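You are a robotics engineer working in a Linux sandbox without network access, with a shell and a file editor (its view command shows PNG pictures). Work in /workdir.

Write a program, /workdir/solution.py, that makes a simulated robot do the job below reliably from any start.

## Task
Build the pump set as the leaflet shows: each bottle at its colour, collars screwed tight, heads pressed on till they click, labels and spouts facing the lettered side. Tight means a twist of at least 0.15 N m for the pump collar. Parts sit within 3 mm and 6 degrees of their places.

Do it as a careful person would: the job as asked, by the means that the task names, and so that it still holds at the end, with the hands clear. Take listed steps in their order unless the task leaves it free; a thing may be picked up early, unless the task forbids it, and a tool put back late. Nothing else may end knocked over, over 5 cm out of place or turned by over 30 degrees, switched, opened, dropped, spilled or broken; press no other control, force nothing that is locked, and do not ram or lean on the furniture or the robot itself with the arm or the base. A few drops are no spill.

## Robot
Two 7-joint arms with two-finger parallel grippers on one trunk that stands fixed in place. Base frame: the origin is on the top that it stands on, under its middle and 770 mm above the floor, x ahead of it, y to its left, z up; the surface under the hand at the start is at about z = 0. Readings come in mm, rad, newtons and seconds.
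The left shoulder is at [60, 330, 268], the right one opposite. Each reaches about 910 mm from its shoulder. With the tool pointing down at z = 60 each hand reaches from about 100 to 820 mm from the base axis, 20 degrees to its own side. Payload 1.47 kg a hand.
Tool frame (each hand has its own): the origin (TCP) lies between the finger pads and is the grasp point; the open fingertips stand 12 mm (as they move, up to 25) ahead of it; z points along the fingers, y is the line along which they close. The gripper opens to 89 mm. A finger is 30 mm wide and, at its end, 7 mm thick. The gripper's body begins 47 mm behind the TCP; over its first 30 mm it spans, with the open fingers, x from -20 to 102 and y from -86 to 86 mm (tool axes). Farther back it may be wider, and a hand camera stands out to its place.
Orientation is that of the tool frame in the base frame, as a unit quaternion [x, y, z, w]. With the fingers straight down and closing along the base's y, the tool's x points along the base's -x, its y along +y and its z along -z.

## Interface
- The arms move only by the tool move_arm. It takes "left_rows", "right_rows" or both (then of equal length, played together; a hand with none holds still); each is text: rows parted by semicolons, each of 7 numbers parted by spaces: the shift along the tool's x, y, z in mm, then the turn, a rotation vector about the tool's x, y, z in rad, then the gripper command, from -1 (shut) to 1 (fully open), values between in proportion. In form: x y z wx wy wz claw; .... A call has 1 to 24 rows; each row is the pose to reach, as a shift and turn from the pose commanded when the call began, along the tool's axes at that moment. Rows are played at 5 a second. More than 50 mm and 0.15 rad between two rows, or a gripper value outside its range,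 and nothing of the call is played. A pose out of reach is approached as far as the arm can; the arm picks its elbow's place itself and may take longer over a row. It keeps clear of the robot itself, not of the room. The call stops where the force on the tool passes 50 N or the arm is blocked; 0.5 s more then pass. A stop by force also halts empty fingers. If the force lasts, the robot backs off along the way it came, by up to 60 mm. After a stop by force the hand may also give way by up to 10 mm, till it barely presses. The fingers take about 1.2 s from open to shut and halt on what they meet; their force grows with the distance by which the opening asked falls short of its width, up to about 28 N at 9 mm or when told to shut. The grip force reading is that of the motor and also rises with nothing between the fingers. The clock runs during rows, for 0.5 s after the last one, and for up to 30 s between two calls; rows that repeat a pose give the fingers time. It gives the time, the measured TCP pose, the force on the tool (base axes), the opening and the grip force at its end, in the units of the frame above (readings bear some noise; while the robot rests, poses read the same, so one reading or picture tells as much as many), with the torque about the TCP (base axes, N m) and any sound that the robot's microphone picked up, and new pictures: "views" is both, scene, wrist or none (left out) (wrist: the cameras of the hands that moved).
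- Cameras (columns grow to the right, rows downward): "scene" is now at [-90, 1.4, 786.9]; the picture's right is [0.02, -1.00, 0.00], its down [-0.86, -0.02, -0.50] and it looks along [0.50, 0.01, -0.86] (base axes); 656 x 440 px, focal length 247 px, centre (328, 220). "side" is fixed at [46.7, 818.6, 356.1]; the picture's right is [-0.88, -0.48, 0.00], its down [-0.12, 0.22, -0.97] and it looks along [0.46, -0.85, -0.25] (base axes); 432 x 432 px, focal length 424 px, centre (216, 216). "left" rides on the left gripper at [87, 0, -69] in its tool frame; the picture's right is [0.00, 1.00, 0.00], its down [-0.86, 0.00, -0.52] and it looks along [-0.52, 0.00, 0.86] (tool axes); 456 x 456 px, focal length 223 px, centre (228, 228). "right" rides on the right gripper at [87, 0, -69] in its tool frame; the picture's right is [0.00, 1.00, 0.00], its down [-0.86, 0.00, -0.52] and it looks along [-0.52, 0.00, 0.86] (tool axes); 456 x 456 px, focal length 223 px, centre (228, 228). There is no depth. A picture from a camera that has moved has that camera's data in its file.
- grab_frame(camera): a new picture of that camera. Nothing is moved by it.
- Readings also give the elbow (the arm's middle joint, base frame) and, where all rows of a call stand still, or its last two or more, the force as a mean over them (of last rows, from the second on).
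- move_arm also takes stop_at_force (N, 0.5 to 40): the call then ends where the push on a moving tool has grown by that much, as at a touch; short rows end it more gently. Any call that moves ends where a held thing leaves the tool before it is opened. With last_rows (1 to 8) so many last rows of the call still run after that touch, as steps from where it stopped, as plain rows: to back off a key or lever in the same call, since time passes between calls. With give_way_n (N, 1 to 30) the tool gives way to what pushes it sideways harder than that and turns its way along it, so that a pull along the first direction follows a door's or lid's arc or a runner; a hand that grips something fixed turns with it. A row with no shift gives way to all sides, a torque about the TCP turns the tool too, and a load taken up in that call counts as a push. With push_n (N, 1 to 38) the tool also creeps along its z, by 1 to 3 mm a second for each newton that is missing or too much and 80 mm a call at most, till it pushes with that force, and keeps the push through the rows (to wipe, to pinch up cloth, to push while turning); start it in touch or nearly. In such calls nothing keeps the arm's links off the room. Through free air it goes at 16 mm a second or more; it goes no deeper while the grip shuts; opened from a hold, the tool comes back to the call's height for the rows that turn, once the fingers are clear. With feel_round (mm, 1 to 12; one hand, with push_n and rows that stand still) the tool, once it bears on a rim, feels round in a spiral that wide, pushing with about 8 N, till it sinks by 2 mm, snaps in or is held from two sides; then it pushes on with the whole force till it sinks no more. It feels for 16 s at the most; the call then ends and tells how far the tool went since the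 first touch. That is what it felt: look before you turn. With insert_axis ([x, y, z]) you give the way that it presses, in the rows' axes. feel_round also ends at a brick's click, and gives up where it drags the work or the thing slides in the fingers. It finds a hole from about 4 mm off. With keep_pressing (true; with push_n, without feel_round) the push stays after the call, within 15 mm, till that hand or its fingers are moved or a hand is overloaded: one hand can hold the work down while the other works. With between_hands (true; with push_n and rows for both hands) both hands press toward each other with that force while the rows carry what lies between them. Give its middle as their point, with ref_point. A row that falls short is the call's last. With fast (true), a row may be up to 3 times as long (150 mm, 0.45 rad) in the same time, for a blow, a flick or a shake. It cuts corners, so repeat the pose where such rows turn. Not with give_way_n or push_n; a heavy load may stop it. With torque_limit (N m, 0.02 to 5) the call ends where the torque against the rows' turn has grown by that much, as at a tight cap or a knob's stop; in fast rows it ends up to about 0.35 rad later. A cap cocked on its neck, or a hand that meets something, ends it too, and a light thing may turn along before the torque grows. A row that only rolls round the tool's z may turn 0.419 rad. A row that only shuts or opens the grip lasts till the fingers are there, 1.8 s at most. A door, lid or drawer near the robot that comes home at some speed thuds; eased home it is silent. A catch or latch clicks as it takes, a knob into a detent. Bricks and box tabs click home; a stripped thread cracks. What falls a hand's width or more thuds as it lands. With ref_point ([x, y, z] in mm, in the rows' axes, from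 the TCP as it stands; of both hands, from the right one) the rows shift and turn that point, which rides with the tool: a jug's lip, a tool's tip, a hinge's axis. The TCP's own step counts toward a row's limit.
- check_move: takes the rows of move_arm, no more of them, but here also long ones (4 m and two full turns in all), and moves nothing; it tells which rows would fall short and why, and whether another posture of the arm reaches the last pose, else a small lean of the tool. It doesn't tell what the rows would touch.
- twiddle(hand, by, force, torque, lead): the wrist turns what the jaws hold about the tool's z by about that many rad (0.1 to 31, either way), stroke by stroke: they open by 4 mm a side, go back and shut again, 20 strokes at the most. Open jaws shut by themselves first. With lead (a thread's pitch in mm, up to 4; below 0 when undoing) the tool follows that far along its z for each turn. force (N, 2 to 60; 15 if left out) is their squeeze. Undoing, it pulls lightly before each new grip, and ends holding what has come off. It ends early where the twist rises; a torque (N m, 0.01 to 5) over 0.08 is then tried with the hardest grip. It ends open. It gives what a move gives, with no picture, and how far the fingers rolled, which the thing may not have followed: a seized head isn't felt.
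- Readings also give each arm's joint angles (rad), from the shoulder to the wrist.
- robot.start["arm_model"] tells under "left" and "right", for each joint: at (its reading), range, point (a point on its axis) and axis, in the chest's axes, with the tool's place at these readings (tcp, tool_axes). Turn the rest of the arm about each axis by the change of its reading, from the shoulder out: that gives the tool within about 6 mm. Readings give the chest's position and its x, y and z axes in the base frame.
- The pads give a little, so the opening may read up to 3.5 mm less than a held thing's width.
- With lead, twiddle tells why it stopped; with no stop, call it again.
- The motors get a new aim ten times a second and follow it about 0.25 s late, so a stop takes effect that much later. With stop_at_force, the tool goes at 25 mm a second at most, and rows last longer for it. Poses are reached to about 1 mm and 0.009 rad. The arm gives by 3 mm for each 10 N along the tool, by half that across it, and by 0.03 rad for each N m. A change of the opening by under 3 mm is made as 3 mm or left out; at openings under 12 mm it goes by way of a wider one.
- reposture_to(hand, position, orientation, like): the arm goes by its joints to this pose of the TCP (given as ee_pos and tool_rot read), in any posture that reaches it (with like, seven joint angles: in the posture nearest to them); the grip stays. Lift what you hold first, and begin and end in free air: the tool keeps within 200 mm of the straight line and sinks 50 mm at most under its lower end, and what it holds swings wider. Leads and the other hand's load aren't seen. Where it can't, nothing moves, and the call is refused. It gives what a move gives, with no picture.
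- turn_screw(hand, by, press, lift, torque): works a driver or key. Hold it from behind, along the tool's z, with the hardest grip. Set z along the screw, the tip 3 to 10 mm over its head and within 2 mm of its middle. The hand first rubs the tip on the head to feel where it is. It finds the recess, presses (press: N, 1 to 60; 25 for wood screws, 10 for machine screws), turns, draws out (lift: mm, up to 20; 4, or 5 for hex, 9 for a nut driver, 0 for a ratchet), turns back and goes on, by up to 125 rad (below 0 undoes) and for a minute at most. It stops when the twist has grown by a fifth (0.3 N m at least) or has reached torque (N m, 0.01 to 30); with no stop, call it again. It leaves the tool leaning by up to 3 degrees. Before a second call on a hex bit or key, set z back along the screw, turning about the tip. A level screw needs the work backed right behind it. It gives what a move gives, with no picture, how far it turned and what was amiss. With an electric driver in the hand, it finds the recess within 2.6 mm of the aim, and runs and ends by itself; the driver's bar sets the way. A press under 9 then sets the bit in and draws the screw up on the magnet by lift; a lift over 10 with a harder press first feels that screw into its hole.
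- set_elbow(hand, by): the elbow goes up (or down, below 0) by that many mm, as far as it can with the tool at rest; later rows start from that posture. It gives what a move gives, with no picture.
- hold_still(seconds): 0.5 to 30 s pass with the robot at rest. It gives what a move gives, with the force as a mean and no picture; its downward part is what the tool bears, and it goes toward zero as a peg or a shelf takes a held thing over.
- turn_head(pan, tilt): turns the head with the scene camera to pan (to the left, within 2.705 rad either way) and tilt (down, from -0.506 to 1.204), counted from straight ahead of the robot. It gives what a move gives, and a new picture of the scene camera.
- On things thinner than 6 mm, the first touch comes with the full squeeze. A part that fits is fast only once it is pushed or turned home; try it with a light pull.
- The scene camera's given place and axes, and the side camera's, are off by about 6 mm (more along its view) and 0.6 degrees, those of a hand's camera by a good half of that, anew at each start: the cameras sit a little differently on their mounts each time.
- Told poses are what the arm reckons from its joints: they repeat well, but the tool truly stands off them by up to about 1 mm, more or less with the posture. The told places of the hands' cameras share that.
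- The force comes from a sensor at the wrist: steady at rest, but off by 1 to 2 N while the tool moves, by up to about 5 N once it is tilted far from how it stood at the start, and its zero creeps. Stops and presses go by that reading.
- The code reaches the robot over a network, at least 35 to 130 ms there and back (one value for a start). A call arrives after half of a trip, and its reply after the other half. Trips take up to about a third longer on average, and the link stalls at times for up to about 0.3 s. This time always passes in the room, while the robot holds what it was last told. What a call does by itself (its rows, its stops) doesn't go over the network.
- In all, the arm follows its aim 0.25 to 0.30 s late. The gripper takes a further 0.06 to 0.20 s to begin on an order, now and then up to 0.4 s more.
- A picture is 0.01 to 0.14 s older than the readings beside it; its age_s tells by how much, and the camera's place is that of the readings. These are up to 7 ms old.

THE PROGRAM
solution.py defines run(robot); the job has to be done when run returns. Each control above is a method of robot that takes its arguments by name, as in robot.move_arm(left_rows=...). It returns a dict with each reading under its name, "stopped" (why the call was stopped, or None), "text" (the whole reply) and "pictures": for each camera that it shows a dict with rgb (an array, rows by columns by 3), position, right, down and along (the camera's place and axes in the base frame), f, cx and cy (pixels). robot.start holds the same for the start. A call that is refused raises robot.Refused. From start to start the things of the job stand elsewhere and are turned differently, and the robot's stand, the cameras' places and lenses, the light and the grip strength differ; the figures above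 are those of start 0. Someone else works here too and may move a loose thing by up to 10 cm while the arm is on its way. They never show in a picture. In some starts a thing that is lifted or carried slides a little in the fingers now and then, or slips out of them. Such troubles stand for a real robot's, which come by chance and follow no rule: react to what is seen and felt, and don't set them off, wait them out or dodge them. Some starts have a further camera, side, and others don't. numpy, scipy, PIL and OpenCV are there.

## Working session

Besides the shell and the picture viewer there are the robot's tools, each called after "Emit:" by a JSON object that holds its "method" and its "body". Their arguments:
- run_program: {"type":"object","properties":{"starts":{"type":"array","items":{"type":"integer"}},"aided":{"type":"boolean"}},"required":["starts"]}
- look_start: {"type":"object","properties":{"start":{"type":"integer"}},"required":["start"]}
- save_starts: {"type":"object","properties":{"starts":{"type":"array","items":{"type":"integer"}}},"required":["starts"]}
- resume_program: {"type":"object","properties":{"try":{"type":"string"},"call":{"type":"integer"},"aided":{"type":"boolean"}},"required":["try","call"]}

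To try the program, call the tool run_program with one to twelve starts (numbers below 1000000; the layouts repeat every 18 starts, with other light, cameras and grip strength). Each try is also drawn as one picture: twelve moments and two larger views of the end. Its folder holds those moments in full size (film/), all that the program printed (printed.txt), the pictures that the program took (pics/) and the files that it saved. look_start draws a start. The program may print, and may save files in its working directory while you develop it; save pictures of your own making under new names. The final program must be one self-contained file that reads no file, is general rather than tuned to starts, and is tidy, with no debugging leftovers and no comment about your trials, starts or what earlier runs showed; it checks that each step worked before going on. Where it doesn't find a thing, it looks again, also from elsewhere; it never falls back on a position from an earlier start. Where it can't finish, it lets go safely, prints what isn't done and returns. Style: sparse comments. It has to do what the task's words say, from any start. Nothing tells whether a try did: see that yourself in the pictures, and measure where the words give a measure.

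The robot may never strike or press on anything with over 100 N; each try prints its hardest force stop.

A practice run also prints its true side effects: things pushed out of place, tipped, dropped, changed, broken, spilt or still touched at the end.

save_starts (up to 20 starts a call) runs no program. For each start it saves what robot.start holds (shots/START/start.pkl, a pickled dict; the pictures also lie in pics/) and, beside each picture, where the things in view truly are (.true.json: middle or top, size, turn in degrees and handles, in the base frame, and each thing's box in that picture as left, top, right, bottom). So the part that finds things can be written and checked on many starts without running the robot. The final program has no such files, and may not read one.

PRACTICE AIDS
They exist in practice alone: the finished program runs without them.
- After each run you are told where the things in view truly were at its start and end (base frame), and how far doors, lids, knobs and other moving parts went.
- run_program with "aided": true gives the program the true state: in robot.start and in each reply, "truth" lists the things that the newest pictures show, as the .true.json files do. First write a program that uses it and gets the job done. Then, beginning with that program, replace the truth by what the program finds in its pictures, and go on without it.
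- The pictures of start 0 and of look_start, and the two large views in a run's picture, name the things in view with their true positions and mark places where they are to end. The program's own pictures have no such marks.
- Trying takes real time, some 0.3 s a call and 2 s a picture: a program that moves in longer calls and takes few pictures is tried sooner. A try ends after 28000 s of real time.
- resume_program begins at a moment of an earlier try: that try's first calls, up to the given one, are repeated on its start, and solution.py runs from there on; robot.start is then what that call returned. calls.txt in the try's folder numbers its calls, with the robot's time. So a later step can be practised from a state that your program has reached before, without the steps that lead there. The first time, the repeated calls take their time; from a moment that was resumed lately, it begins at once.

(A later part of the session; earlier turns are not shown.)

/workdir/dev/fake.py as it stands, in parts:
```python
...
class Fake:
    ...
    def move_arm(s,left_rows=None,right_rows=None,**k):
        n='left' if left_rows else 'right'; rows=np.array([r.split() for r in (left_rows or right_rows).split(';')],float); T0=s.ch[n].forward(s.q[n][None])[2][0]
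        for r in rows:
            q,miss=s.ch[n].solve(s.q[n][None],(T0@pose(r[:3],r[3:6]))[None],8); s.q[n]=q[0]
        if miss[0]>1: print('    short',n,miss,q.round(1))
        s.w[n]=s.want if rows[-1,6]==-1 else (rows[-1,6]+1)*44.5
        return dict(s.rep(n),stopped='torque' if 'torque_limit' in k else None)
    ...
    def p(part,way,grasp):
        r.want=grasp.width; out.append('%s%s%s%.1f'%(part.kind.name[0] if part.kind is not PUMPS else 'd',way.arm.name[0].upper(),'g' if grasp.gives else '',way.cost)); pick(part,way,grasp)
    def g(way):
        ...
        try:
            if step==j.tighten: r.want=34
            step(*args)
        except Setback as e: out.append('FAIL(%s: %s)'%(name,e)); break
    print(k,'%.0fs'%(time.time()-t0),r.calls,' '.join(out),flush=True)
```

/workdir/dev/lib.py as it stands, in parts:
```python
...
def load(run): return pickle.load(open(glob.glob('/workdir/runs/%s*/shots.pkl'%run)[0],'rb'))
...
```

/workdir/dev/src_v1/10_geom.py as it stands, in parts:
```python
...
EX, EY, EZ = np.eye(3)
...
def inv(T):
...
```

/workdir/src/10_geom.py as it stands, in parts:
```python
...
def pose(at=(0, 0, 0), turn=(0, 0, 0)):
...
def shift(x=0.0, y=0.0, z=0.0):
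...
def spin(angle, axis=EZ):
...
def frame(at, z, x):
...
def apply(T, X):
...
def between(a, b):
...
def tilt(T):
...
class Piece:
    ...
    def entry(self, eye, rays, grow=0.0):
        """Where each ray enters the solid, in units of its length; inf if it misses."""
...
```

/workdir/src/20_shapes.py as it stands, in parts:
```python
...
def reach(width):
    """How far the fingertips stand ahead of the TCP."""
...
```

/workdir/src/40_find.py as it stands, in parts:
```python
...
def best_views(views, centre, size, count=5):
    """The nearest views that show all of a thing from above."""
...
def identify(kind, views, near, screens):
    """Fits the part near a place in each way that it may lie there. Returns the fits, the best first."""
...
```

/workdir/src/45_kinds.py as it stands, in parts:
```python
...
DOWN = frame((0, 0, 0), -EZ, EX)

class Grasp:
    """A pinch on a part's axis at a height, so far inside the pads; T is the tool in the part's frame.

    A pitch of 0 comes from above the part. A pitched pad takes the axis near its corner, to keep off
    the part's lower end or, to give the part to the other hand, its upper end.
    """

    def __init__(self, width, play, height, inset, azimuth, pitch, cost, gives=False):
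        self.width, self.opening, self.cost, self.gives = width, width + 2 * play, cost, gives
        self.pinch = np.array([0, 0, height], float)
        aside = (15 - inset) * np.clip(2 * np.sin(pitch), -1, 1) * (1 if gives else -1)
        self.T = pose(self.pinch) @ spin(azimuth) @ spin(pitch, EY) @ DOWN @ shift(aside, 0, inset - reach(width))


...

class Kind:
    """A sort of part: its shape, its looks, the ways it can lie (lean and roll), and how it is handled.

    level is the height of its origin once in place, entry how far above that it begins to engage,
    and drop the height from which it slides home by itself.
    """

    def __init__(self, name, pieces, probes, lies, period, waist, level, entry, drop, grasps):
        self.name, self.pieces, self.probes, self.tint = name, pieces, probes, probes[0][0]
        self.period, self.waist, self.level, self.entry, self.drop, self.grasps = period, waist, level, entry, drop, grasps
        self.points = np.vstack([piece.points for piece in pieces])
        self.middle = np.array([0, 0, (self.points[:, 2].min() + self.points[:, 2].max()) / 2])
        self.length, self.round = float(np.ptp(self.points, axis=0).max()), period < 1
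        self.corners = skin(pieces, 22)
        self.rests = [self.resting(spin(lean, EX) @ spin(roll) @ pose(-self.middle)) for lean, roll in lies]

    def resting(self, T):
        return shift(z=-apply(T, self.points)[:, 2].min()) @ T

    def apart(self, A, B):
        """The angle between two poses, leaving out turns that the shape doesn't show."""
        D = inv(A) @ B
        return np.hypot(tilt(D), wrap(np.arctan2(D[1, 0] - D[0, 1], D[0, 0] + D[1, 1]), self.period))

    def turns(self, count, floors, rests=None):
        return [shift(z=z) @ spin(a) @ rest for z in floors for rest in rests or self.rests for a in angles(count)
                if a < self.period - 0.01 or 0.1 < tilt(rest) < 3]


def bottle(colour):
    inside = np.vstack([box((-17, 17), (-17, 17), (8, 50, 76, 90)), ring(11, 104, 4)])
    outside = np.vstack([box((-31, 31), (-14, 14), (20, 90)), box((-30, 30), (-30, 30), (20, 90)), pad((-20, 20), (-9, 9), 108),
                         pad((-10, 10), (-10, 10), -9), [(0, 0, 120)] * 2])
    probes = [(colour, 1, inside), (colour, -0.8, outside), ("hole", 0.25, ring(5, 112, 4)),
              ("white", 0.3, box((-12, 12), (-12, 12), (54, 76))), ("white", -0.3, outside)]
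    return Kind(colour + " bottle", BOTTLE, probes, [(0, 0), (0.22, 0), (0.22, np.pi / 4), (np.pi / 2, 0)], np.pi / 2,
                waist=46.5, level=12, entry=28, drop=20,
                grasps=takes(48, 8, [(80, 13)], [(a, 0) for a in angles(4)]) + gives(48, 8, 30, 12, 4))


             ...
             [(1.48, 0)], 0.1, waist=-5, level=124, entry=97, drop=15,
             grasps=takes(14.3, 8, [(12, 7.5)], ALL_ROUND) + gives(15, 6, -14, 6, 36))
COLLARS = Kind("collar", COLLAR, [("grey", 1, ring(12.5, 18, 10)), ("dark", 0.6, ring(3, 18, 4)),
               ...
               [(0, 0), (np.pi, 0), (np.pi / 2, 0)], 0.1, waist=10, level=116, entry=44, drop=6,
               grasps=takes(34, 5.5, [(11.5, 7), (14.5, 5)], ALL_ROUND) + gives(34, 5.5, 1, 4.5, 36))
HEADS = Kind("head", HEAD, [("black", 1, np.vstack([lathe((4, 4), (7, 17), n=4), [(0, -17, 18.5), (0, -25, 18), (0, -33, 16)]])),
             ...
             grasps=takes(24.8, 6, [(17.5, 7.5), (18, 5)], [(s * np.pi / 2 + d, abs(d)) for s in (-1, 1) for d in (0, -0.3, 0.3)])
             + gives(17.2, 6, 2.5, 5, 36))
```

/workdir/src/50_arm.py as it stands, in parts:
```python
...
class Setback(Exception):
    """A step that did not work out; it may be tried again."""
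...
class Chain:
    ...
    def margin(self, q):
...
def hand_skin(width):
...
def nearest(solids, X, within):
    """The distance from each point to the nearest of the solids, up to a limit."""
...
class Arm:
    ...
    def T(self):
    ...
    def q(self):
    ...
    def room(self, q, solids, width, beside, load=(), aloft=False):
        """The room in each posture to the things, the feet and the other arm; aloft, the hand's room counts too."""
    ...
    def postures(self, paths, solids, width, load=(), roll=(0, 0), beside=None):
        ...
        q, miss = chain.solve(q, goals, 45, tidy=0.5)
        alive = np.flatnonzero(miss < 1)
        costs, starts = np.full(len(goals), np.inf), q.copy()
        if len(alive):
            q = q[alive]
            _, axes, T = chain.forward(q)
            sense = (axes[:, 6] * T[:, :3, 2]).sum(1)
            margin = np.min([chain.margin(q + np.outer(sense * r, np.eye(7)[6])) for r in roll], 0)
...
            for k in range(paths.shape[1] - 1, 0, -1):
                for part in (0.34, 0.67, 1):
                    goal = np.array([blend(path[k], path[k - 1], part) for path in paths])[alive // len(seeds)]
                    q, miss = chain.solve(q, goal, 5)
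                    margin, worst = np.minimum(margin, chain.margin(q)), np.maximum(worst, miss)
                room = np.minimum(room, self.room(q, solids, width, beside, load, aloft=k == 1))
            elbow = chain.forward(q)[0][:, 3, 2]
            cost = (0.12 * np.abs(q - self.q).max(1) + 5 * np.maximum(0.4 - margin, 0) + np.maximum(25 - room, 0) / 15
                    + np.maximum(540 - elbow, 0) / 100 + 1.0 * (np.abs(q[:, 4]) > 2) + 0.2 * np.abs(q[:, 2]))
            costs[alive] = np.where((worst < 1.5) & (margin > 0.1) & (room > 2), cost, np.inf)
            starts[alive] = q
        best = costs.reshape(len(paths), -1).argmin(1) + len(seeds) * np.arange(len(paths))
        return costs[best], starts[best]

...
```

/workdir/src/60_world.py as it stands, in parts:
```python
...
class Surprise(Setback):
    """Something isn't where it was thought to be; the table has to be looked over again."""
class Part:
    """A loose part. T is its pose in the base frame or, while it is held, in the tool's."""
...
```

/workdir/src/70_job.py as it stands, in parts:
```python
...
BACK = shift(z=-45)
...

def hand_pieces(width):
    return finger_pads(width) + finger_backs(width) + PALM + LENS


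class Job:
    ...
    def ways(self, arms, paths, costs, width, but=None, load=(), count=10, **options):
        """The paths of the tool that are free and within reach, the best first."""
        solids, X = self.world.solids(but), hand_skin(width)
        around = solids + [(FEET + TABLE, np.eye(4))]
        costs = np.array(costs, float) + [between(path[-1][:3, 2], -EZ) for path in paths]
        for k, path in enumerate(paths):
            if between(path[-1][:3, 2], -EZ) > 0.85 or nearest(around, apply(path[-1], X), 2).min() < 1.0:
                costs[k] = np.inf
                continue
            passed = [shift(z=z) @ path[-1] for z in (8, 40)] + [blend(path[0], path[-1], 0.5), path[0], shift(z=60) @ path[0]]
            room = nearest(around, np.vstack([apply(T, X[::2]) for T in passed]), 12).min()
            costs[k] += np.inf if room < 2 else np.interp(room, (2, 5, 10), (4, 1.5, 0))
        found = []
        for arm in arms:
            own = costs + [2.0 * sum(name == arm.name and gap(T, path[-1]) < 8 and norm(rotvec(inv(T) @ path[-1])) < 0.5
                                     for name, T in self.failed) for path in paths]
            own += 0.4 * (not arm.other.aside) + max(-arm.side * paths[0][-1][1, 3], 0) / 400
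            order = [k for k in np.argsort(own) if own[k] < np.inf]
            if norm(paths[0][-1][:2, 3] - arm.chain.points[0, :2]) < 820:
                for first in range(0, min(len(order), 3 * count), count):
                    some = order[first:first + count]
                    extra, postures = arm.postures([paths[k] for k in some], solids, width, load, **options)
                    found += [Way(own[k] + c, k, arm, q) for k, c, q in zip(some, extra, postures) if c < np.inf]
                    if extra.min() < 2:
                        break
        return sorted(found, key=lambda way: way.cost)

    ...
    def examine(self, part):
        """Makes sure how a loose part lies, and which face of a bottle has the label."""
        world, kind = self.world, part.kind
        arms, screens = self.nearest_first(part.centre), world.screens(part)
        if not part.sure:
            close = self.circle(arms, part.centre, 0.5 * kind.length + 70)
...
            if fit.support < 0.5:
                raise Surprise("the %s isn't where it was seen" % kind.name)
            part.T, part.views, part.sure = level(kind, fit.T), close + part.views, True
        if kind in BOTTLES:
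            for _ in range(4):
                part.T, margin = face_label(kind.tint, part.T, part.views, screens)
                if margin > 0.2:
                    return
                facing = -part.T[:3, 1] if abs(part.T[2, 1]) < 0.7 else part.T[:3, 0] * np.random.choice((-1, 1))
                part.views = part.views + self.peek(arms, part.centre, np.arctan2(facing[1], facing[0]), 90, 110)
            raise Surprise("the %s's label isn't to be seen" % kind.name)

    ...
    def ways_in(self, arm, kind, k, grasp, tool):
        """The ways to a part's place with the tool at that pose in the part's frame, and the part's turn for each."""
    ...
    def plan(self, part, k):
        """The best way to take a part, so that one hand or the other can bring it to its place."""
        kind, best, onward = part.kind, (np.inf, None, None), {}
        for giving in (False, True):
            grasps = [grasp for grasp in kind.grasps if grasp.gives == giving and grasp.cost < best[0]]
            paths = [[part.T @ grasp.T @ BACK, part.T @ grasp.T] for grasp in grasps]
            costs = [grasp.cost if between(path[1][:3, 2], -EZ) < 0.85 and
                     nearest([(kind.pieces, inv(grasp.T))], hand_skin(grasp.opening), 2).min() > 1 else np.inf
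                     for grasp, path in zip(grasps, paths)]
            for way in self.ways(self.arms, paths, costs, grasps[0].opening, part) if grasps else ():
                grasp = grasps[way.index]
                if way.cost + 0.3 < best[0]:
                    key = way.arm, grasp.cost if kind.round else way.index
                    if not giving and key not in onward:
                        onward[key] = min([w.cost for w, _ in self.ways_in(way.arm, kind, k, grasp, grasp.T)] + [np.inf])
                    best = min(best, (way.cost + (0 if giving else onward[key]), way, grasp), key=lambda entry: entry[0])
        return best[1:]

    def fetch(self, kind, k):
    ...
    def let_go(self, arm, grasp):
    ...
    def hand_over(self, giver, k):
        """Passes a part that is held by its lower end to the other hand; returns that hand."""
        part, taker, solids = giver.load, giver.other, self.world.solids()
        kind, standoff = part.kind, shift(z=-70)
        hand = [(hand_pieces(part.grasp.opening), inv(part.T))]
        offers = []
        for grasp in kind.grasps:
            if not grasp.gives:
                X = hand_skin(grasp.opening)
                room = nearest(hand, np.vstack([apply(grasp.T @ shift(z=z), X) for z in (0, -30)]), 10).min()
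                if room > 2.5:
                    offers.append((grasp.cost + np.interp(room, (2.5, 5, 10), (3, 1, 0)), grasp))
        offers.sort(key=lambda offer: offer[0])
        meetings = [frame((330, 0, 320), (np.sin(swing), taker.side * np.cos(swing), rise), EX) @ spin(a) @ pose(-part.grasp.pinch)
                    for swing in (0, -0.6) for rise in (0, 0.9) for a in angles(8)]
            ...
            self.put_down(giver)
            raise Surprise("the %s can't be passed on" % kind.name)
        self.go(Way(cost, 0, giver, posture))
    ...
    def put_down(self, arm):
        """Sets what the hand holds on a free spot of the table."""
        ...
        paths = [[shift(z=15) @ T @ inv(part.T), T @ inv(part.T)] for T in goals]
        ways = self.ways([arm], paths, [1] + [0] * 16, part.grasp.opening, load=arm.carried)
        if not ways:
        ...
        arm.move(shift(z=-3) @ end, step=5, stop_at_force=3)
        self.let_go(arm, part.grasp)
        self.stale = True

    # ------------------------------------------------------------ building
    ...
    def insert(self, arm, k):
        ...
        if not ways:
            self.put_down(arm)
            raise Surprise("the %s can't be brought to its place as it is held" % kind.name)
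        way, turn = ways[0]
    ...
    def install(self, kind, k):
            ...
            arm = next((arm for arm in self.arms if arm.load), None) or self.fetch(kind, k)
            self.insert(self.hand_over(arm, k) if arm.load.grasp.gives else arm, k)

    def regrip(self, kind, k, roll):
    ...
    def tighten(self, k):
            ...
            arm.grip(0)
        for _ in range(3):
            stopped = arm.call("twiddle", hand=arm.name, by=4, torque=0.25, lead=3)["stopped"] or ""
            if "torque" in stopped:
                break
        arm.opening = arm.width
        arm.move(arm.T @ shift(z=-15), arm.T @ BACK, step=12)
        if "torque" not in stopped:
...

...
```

```bash
cd /workdir; python3 - <<'E'
p='src/45_kinds.py'; s=open(p).read()
i,j=s.index('class Grasp:'),s.index('class Kind:')
s=s[:i]+'''TAKE, GIVE, CLEAR = "to put it in its place", "to pass it to the other hand", "to get it out of a tight spot"


class Grasp:
    """A pinch on a part's axis at a height, so far from the pads' middle line and tips. T is the tool in the part's frame."""

    def __init__(self, use, width, play, height, turn, aside, inset, cost):
        self.use, self.width, self.opening, self.cost = use, width, width + 2 * play, cost
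        self.pinch = np.array([0, 0, height], float)
        self.T = pose(self.pinch) @ turn @ DOWN @ shift(aside, 0, inset - reach(width))


def takes(width, play, depths, azimuths):
    """Grasps from the part's top. A pitched pad has the axis near its low corner."""
    return [Grasp(TAKE, width, play, height, spin(azimuth) @ spin(pitch, EY), (inset - 15) * 2 * pitch, inset,
                  0.5 * i + 2 * abs(pitch) + extra)
            for i, (height, inset) in enumerate(depths) for azimuth, extra in azimuths for pitch in (0, -0.25, 0.25, -0.5, 0.5)]


def gives(width, play, depths, count):
    """Grasps that leave the part's top free."""
    return [Grasp(GIVE, width, play, height, spin(azimuth) @ spin(pitch, EY), (15 - edge) * np.clip(2 * np.sin(pitch), -1, 1), inset, 5 + i)
            for i, (height, edge, inset) in enumerate(depths) for azimuth in angles(count)
            for pitch in np.radians([70, 80, 90, 105, 120, 140, 160, 180, 200, 220, 240, 255, 270, 280, 290])]


def ends(length):
    """Grasps on both ends of a lying part."""
    return [Grasp(CLEAR, length, 5, length / 2, spin(azimuth) @ spin(side * np.pi / 2, EX) @ spin(np.pi / 2 * (side - 1)), 0, -2, 9)
            for azimuth in angles(24) for side in (-1, 1)]


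'''+s[j:]
s=s.replace('gives(48, 8, 30, 12, 4)','gives(48, 8, [(30, 15, 12), (42, 15, 8)], 4)').replace('gives(15, 6, -14, 6, 36)','gives(15, 6, [(-14, 6, 5)], 24)')
s=s.replace('gives(34, 5.5, 1, 4.5, 36))','gives(34, 5, [(1, 4.5, 5)], 24) + ends(20))').replace('gives(17.2, 6, 2.5, 5, 36))','gives(17.2, 5, [(2.5, 5, 5), (3, 4, 3.2)], 36) + ends(22.8))')
s=s.replace(" @ spin(np.pi / 2 * (side - 1)), 0, -2, 9)",", 0, -2, 9)")
open(p,'w').write(s)

p='src/70_job.py'; s=open(p).read()
s=s.replace('''        for giving in (False, True):
            grasps = [grasp for grasp in kind.grasps if grasp.gives == giving and grasp.cost < best[0]]
            paths = [[part.T @ grasp.T @ BACK, part.T @ grasp.T] for grasp in grasps]
            costs = [grasp.cost if between(path[1][:3, 2], -EZ) < 0.85 and
                     nearest([(kind.pieces, inv(grasp.T))], hand_skin(grasp.opening), 2).min() > 1 else np.inf
                     for grasp, path in zip(grasps, paths)]
            for way in self.ways(self.arms, paths, costs, grasps[0].opening, part) if grasps else ():
                grasp = grasps[way.index]
                if way.cost + 0.3 < best[0]:
                    key = way.arm, grasp.cost if kind.round else way.index
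                    if not giving and key not in onward:
                        onward[key] = min([w.cost for w, _ in self.ways_in(way.arm, kind, k, grasp, grasp.T)] + [np.inf])
                    best = min(best, (way.cost + (0 if giving else onward[key]), way, grasp), key=lambda entry: entry[0])
        return best[1:]
''','''        for use in (TAKE, GIVE, CLEAR):
            grasps = [grasp for grasp in kind.grasps if grasp.use is use and grasp.cost < best[0] and lean(part.T @ grasp.T) < 0.85
                      and nearest([(kind.pieces, inv(grasp.T))], hand_skin(grasp.opening), 2).min() > 1]
            if not grasps:
                continue
            paths = [[part.T @ grasp.T @ BACK, part.T @ grasp.T] for grasp in grasps]
            for way in self.ways(self.arms, paths, [grasp.cost for grasp in grasps], grasps[0].opening, part,
                                 apply(inv(grasps[0].T), kind.corners) if use is TAKE else ()):
                grasp, cost = grasps[way.index], way.cost
                if use is TAKE and cost + 0.3 < best[0]:
                    key = way.arm, (round(grasp.T[2, 0], 2), grasp.cost) if kind.round else way.index
                    if key not in onward:
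                        onward[key] = min([w.cost for w, _ in self.ways_in(way.arm, kind, k, grasp, grasp.T)] + [np.inf])
                    cost += onward[key]
                if cost + 0.3 < best[0]:
                    best = cost, way, grasp
        return best[1:]
''')
s=s.replace("[between(path[-1][:3, 2], -EZ) for path in paths]","[lean(path[-1]) for path in paths]").replace("if between(path[-1][:3, 2], -EZ) > 0.85 or","if lean(path[-1]) > 0.85 or")
s=s.replace('''def hand_pieces(''','''def lean(tool):
    return np.pi - tilt(tool)


def hand_pieces(''')
s=s.replace("if not grasp.gives:","if grasp.use is TAKE:")
s=s.replace('''            self.insert(self.hand_over(arm, k) if arm.load.grasp.gives else arm, k)
''','''            if arm.load.grasp.use is CLEAR:
                self.put_down(arm)
                raise Setback("the %s lies awkwardly" % kind.name)
            self.insert(self.hand_over(arm, k) if arm.load.grasp.use is GIVE else arm, k)
''')
s=s.replace('''        self.let_go(arm, part.grasp)
        self.stale = True
''','''        self.world.loose.append(Part(part.kind, arm.T @ part.T, [], False))
        self.let_go(arm, part.grasp)
''').replace('[1] + [0] * 16','[3] + [0] * 16')
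s=s.replace('raise Surprise("the %s can\'t be passed on"','raise Setback("the %s can\'t be passed on"').replace('raise Surprise("the %s can\'t be brought','raise Setback("the %s can\'t be brought')
s=s.replace('''            fit = identify(kind, (close + best_views(part.views, part.centre, 0.4 * kind.length))[:5], part.centre, screens)[0]
            if fit.support < 0.5:
''','''            views = (close + best_views(part.views, part.centre, 0.4 * kind.length))[:5]
            fit = len(views) > 1 and identify(kind, views, part.centre, screens)[0]
            if not fit or fit.support < 0.5:
''')
open(p,'w').write(s)
p='src/50_arm.py'; s=open(p).read()
s=s.replace("            room, worst = self.room(q, solids, width, beside), np.zeros(len(q))","            room, worst, bend = self.room(q, solids, width, beside), np.zeros(len(q)), q[:, 3]")
s=s.replace("                    margin, worst = np.minimum(margin, chain.margin(q)), np.maximum(worst, miss)","                    margin, worst, bend = np.minimum(margin, chain.margin(q)), np.maximum(worst, miss), np.minimum(bend, q[:, 3])")
s=s.replace("+ 0.2 * np.abs(q[:, 2]))","+ 0.2 * np.abs(q[:, 2])\n                    + 4 * np.maximum(1.3 - bend, 0))").replace("(room > 2), cost","(room > 2) & (bend > 0.75), cost")
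open(p,'w').write(s)
E
cd dev; sed -i "s/'g' if grasp.gives else ''/{TAKE:'',GIVE:'g',CLEAR:'x'}[grasp.use]/" fake.py; python3 - <<'E'
s=open('fake.py').read()
s=s.replace("if miss[0]>1: print('    short',n,miss,q.round(1))","if miss[0]>1: print('    short',n,miss,q.round(1),[sys._getframe(i).f_code.co_name for i in (4,5,6)])")
s=s.replace('''        try:
            if step==j.tighten: r.want=34
            step(*args)
        except Setback as e: out.append('FAIL(%s: %s)'%(name,e)); break''','''        for _ in range(3):
          try:
            if step==j.tighten: r.want=34
            step(*args); break
          except Setback as e: out.append('FAIL(%s)'%(e))
        else: break''')
open('fake.py','w').write(s)
E
export OMP_NUM_THREADS=1 OPENBLAS_NUM_THREADS=1; (python3 fake.py 4,11,12,9 > o1.txt 2>&1 &  python3 fake.py 13,15,16,17 > o2.txt 2>&1; wait); cat o1.txt o2.txt
```

```text
4 9s 194 tL0.6>0.5 pL0.4>0.2 oL2.4>0.3 dR0.5>0.1 dR0.1>0.2 dR0.1>0.4 cR0.3>0.1 cR0.6>0.2 cR0.9>0.7 hL0.5>0.5 hL2.8>0.7 FAIL(no head is within reach) FAIL(no head is within reach) FAIL(no head is within reach)
11 9s 198 tL0.1>0.1 pL0.1>0.4 oL2.3>1.1 dR0.6>0.4 dR0.1>0.4 dR0.1>0.4 cR1.3>0.6 cR0.6>0.4 cR4.7>0.8 hR2.3>1.0 hL1.1>0.2 FAIL(no head is within reach) FAIL(no head is within reach) FAIL(no head is within reach)
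12 10s 235 tL0.9>0.4 pL0.1>0.1 oL3.0>0.3 dR0.6>1.1 dR0.1>0.4 dR0.1>0.2 cR0.9>0.9 cL0.4>0.1 cL0.9>0.1 hL0.6>0.2 hL1.4>0.3 hRx10.7 FAIL(the head lies awkwardly) hRg6.4 FAIL(the head can't be passed on) hRg6.3 FAIL(the head can't be passed on)
9 10s 257 tL0.2>0.3 pL0.1>0.2 oRg6.1>1.3>0.9 dR0.5>0.1 dR0.1>0.1 dR0.1>0.1 cR1.1>0.2 cR2.9>0.1 cR1.8>0.5 hR1.8>0.2 hRg6.8>2.9>0.7 hRg11.2>2.0>0.8
Traceback (most recent call last):
  File "/workdir/dev/fake.py", line 47, in <module>
    step(*args); break
    ~~~~^^^^^^^
  File "/workdir/src/70_job.py", line 413, in tighten
    if "torque" in (arm.roll(1, 0.25, push_n=4, torque_limit=0.18) or ""):
                    ~~~~~~~~^^^^^^^^^^^^^^^^^^^^^^^^^^^^^^^^^^^^^^
  File "/workdir/src/50_arm.py", line 321, in roll
    return self.play(rows, **options)["stopped"] if rows else None
           ~~~~~~~~~^^^^^^^^^^^^^^^^^
  File "/workdir/src/50_arm.py", line 292, in play
    return self.call("move_arm", **{self.name + "_rows": text}, **options)
           ~~~~~~~~~^^^^^^^^^^^^^^^^^^^^^^^^^^^^^^^^^^^^^^^^^^^^^^^^^^^^^^
  File "/workdir/src/50_arm.py", line 127, in call
    reply = getattr(self.robot, control)(**arguments)
  File "/workdir/dev/fake.py", line 18, in move_arm
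    if miss[0]>1: print('    short',n,miss,q.round(1),[sys._getframe(i).f_code.co_name for i in (4,5,6)])
                                                       ~~~~~~~~~~~~~^^^
ValueError: call stack is not deep enough
```

```bash
cd /workdir; wc -l src/*.py; cat src/10_geom.py src/20_shapes.py
```

```text
  148 src/10_geom.py
   80 src/20_shapes.py
  215 src/30_fit.py
  190 src/40_find.py
   96 src/45_kinds.py
  321 src/50_arm.py
  125 src/60_world.py
  511 src/70_job.py
 1686 total
"""Builds the pump set: bottles into the caddy, then pumps, collars and heads.

Lengths are in mm and angles in rad; a pose is a 4x4 matrix in the base frame.
"""
import collections
import contextlib
import functools
import itertools

import cv2
import numpy as np
from scipy.spatial import ConvexHull
from scipy.spatial.transform import Rotation

EX, EY, EZ = np.eye(3)


# ---------------------------------------------------------------- geometry

def norm(v):
    return float(np.linalg.norm(v))


def unit(v):
    v = np.asarray(v, float)
    return v / np.maximum(np.linalg.norm(v, axis=-1, keepdims=True), 1e-12)


def pose(at=(0, 0, 0), turn=(0, 0, 0)):
    T = np.eye(4)
    T[:3, :3] = Rotation.from_rotvec(np.array(turn, float)).as_matrix()
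    T[:3, 3] = at
    return T


def shift(x=0.0, y=0.0, z=0.0):
    return pose((x, y, z))


def spin(angle, axis=EZ):
    return pose(turn=angle * axis)


def frame(at, z, x):
    z = unit(z)
    x = unit(np.asarray(x, float) - z * np.dot(x, z))
    T = np.eye(4)
    T[:3] = np.column_stack([x, np.cross(z, x), z, at])
    return T


def inv(T):
    I = np.eye(4)
    I[:3, :3] = T[:3, :3].T
    I[:3, 3] = -T[:3, :3].T @ T[:3, 3]
    return I


def apply(T, X):
    return np.asarray(X, float) @ T[:3, :3].T + T[:3, 3]


def rotvec(T):
    return Rotation.from_matrix(T[..., :3, :3]).as_rotvec()


def between(a, b):
    return float(np.arccos(np.clip(np.dot(unit(a), unit(b)), -1, 1)))


def tilt(T):
    return between(T[:3, 2], EZ)


def heading(T):
    return float(np.arctan2(T[1, 0], T[0, 0]))


def wrap(angle, period=2 * np.pi):
    return (angle + period / 2) % period - period / 2


def gap(A, B):
    return norm(A[:3, 3] - B[:3, 3])


def blend(A, B, part):
    T = A @ pose(turn=part * rotvec(inv(A) @ B))
    T[:3, 3] = A[:3, 3] + part * (B[:3, 3] - A[:3, 3])
    return T


def angles(n):
    return np.arange(n) * 2 * np.pi / n


def box(xs, ys, zs):
    return np.array(list(itertools.product(xs, ys, zs)), float)


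def ring(r, z, n=32):
    a = angles(n)
    return np.column_stack([r * np.cos(a), r * np.sin(a), np.full(n, float(z))])


def lathe(*profile, n=32):
    return np.vstack([ring(r, z, n) for r, z in profile])


def pad(xs, ys, z):
    return box(xs, ys, [z])


class Piece:
    """A convex solid or, with a facing, a flat mark. tone tells how it stands out in a picture."""

    def __init__(self, points, tone=None, facing=None):
        self.points, self.tone, self.facing = np.asarray(points, float), tone, facing
        self.middle = (self.points.max(0) + self.points.min(0)) / 2
        self.radius = np.linalg.norm(self.points - self.middle, axis=1).max()
        if facing is None:
            self.planes = np.unique(ConvexHull(self.points).equations.round(4), axis=0)

    def distance(self, X):
        return (X @ self.planes[:, :3].T + self.planes[:, 3]).max(-1)

    def entry(self, eye, rays, grow=0.0):
        """Where each ray enters the solid, in units of its length; inf if it misses."""
        slope = rays @ self.planes[:, :3].T
        slope[np.abs(slope) < 1e-9] = 1e-9
        t = (grow - self.planes[:, :3] @ eye - self.planes[:, 3]) / slope
        first = np.where(slope < 0, t, -np.inf).max(1)
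        last = np.where(slope > 0, t, np.inf).min(1)
        return np.where((first < last) & (last > 0), first, np.inf)


def skin(pieces, spacing):
    """Points on the surfaces of the pieces, about so far apart."""
    found = []
    for piece in pieces:
        if piece.facing is None:
            X = piece.points
            for a, b, c in X[ConvexHull(X).simplices]:
                n = int(max(norm(a - b), norm(b - c), norm(a - c)) / spacing) + 1
                i, j = np.triu_indices(n + 1)
                found.append(a + np.outer(n - j, b - a) / n + np.outer(i, c - a) / n)
    found = np.vstack(found)
    return found[np.unique(np.round(found / spacing), axis=0, return_index=True)[1]]


# ---------------------------------------------------------------- shapes

# Weights on the outward slope of red, green, blue and warmth at an outline.
DARK, PALE = np.array([1, 1, 1, 0]) / 3, np.array([0, 0, -0.4, 0.8])
CAMERA = frame((87, 0, -69.3), (-0.5168, 0, 0.8561), EY)
OPEN = 88.8


def reach(width):
    """How far the fingertips stand ahead of the TCP."""
    return float(np.interp(width, (0, 10, 20, 34, 48, 70, 89), (24.3, 25.1, 25.3, 24.8, 23.2, 18.8, 12.1)))


def rounded(half_x, zs, ys, r):
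    a = np.linspace(0, np.pi / 2, 5)
    return np.array([(sx * (half_x - r + r * np.cos(t)), y, z + sz * r * (np.sin(t) - 1))
                     for sx in (-1, 1) for z, sz in zip(zs, (-1, 1)) for t in a for y in ys])


def finger_pads(width):
    tip, y = reach(width), width / 2
    return [Piece(points * (1, side, 1), DARK) for side in (-1, 1) for points in (
        rounded(15, (tip - 37, tip - 0.4), (y, y + 1.8), 3), rounded(16, (tip - 39, tip), (y + 1.8, y + 6.5), 3))]


def finger_backs(width):
    tip, y = reach(width), width / 2
    knee = (np.interp(width, (0, 25, 89), (54, 63, 86)), np.interp(width, (0, 25, 89), (-38, -42, -65)))
    parts = [box((-12, 12), (y + 6, y + 13), (tip - 45, tip - 9)),
             np.vstack([box((-16, 16), (y, y + 15), (tip - 38, tip - 52)), box((-16, 16), (8, 34), (-50,))]),
             np.vstack([box((-8, 8), (y + 6, y + 18), (tip - 39,)), box((-8, 8), (knee[0],), (knee[1] - 8, knee[1] + 6)),
                        box((-8, 8), (30, 52), (-75,))])]
    return [Piece(points * (1, side, 1)) for side in (-1, 1) for points in parts]


PALM = [Piece(np.vstack([box((-28, 28), (-48, 48), (-44,)), box((-38, 38), (-52, 52), (-120, -155))]))]
LENS = [Piece(np.vstack([box((72, 106), (-16, 16), (-64, -100)), box((30,), (-8, 8), (-130,))])),
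        Piece(box((-61, -30), (-20, 20), (-78, -120)))]

PITCH, POCKET, CADDY_TOP = 74.0, 25.0, 40.0
CADDY = [Piece(box((-115, 115), (-40, 40), (0, CADDY_TOP)), PALE)]
for _x in (-PITCH, 0, PITCH):
    CADDY += [Piece(pad((_x - POCKET, _x + POCKET), (-POCKET, POCKET), CADDY_TOP), DARK, EZ),
              Piece(pad((_x - 20, _x + 20), (-36, -29), CADDY_TOP), DARK, EZ)]

COLOURS = ("teal", "purple", "orange")
THREAD = 6.0

# Each part has its z along its axis and its label or spout toward -y.
BOTTLE = [Piece(np.vstack([rounded(h, (-h, h), (z,), 2.6)[:, (0, 2, 1)]
                           for h, z in ((20.4, 0), (23, 2.6), (23, 91.6), (21.7, 93))])),
          Piece(lathe((12, 93), (12, 112.2))), Piece(ring(9.2, 112.2), DARK, EZ)]

PUMP = [Piece(lathe((2.6, -97), (3.1, -96), (3.1, -38.5), n=16), PALE),
        Piece(lathe((3.6, -38.5), (7.6, -28.5), (7.6, 0), n=24), PALE), Piece(lathe((11.9, 0), (11.9, 2.5)), PALE),
        Piece(lathe((7.2, 2.5), (7.2, 19.5), n=24), PALE), Piece(lathe((4, 19.5), (4, 34.7), (3.2, 35.7), n=24), PALE)]

COLLAR = [Piece(lathe((16.9, 0), (16.9, 15.5), (15.6, 20))), Piece(ring(8.2, 20), DARK, EZ), Piece(ring(15.5, 20), None, EZ),
          Piece(ring(13.3, 0), DARK, -EZ), Piece(ring(16.8, 0), None, -EZ)]


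def tube(*spine):
    return np.vstack([apply(frame(at, way, EX), ring(3.5, 0, 12)) for at, way in spine])


HEAD = [Piece(lathe((8.6, 0), (8.6, 11.3), n=24), DARK),
        Piece(lathe((9, 11.3), (12.2, 13), (12.2, 21.8), (11.2, 22.8)), DARK),
        Piece(tube(((0, -10, 18.9), -EY), ((0, -32.5, 17.1), (0, -1, -0.3))), DARK),
        Piece(tube(((0, -32.5, 17.1), (0, -1, -0.3)), ((0, -37.4, 12), (0, -1, -1))), DARK)]

SHELF_TOP, SHELF_Y, PUMP_PITCH, BOARD_TOP = 112.0, 90.0, 62.0, 8.0
RACK = [Piece(box((-105, 105), (-125, 125), (0, BOARD_TOP))), Piece(box((-100, 100), (65, 115), (BOARD_TOP, SHELF_TOP)))]
RACK += [Piece(lathe((3, BOARD_TOP), (3, 19), n=8) + (x, -68, 0)) for x in (-PUMP_PITCH, 0, PUMP_PITCH)]
RACK_FACES = [RACK[0], Piece(pad((-100, 100), (65, 115), SHELF_TOP), None, EZ)]
TABLE = [Piece(box((-200, 1000), (-1000, 1000), (-30, 0)))]
LEAFLET = [Piece(np.vstack([pad((-210, 210), (-97, 97), 0), pad((-210, 210), (25, 50), 267)]))]
MAST = [Piece(box((-80, 85), (-45, 45), (0, 70))), Piece(box((-130, 25), (-45, 45), (0, 900)))]
FEET = [Piece(lathe((66, 0), (66, 10), (50, 40), (50, 130), (62, 260), n=12) + (60, y, 0)) for y in (-330, 330)]
```

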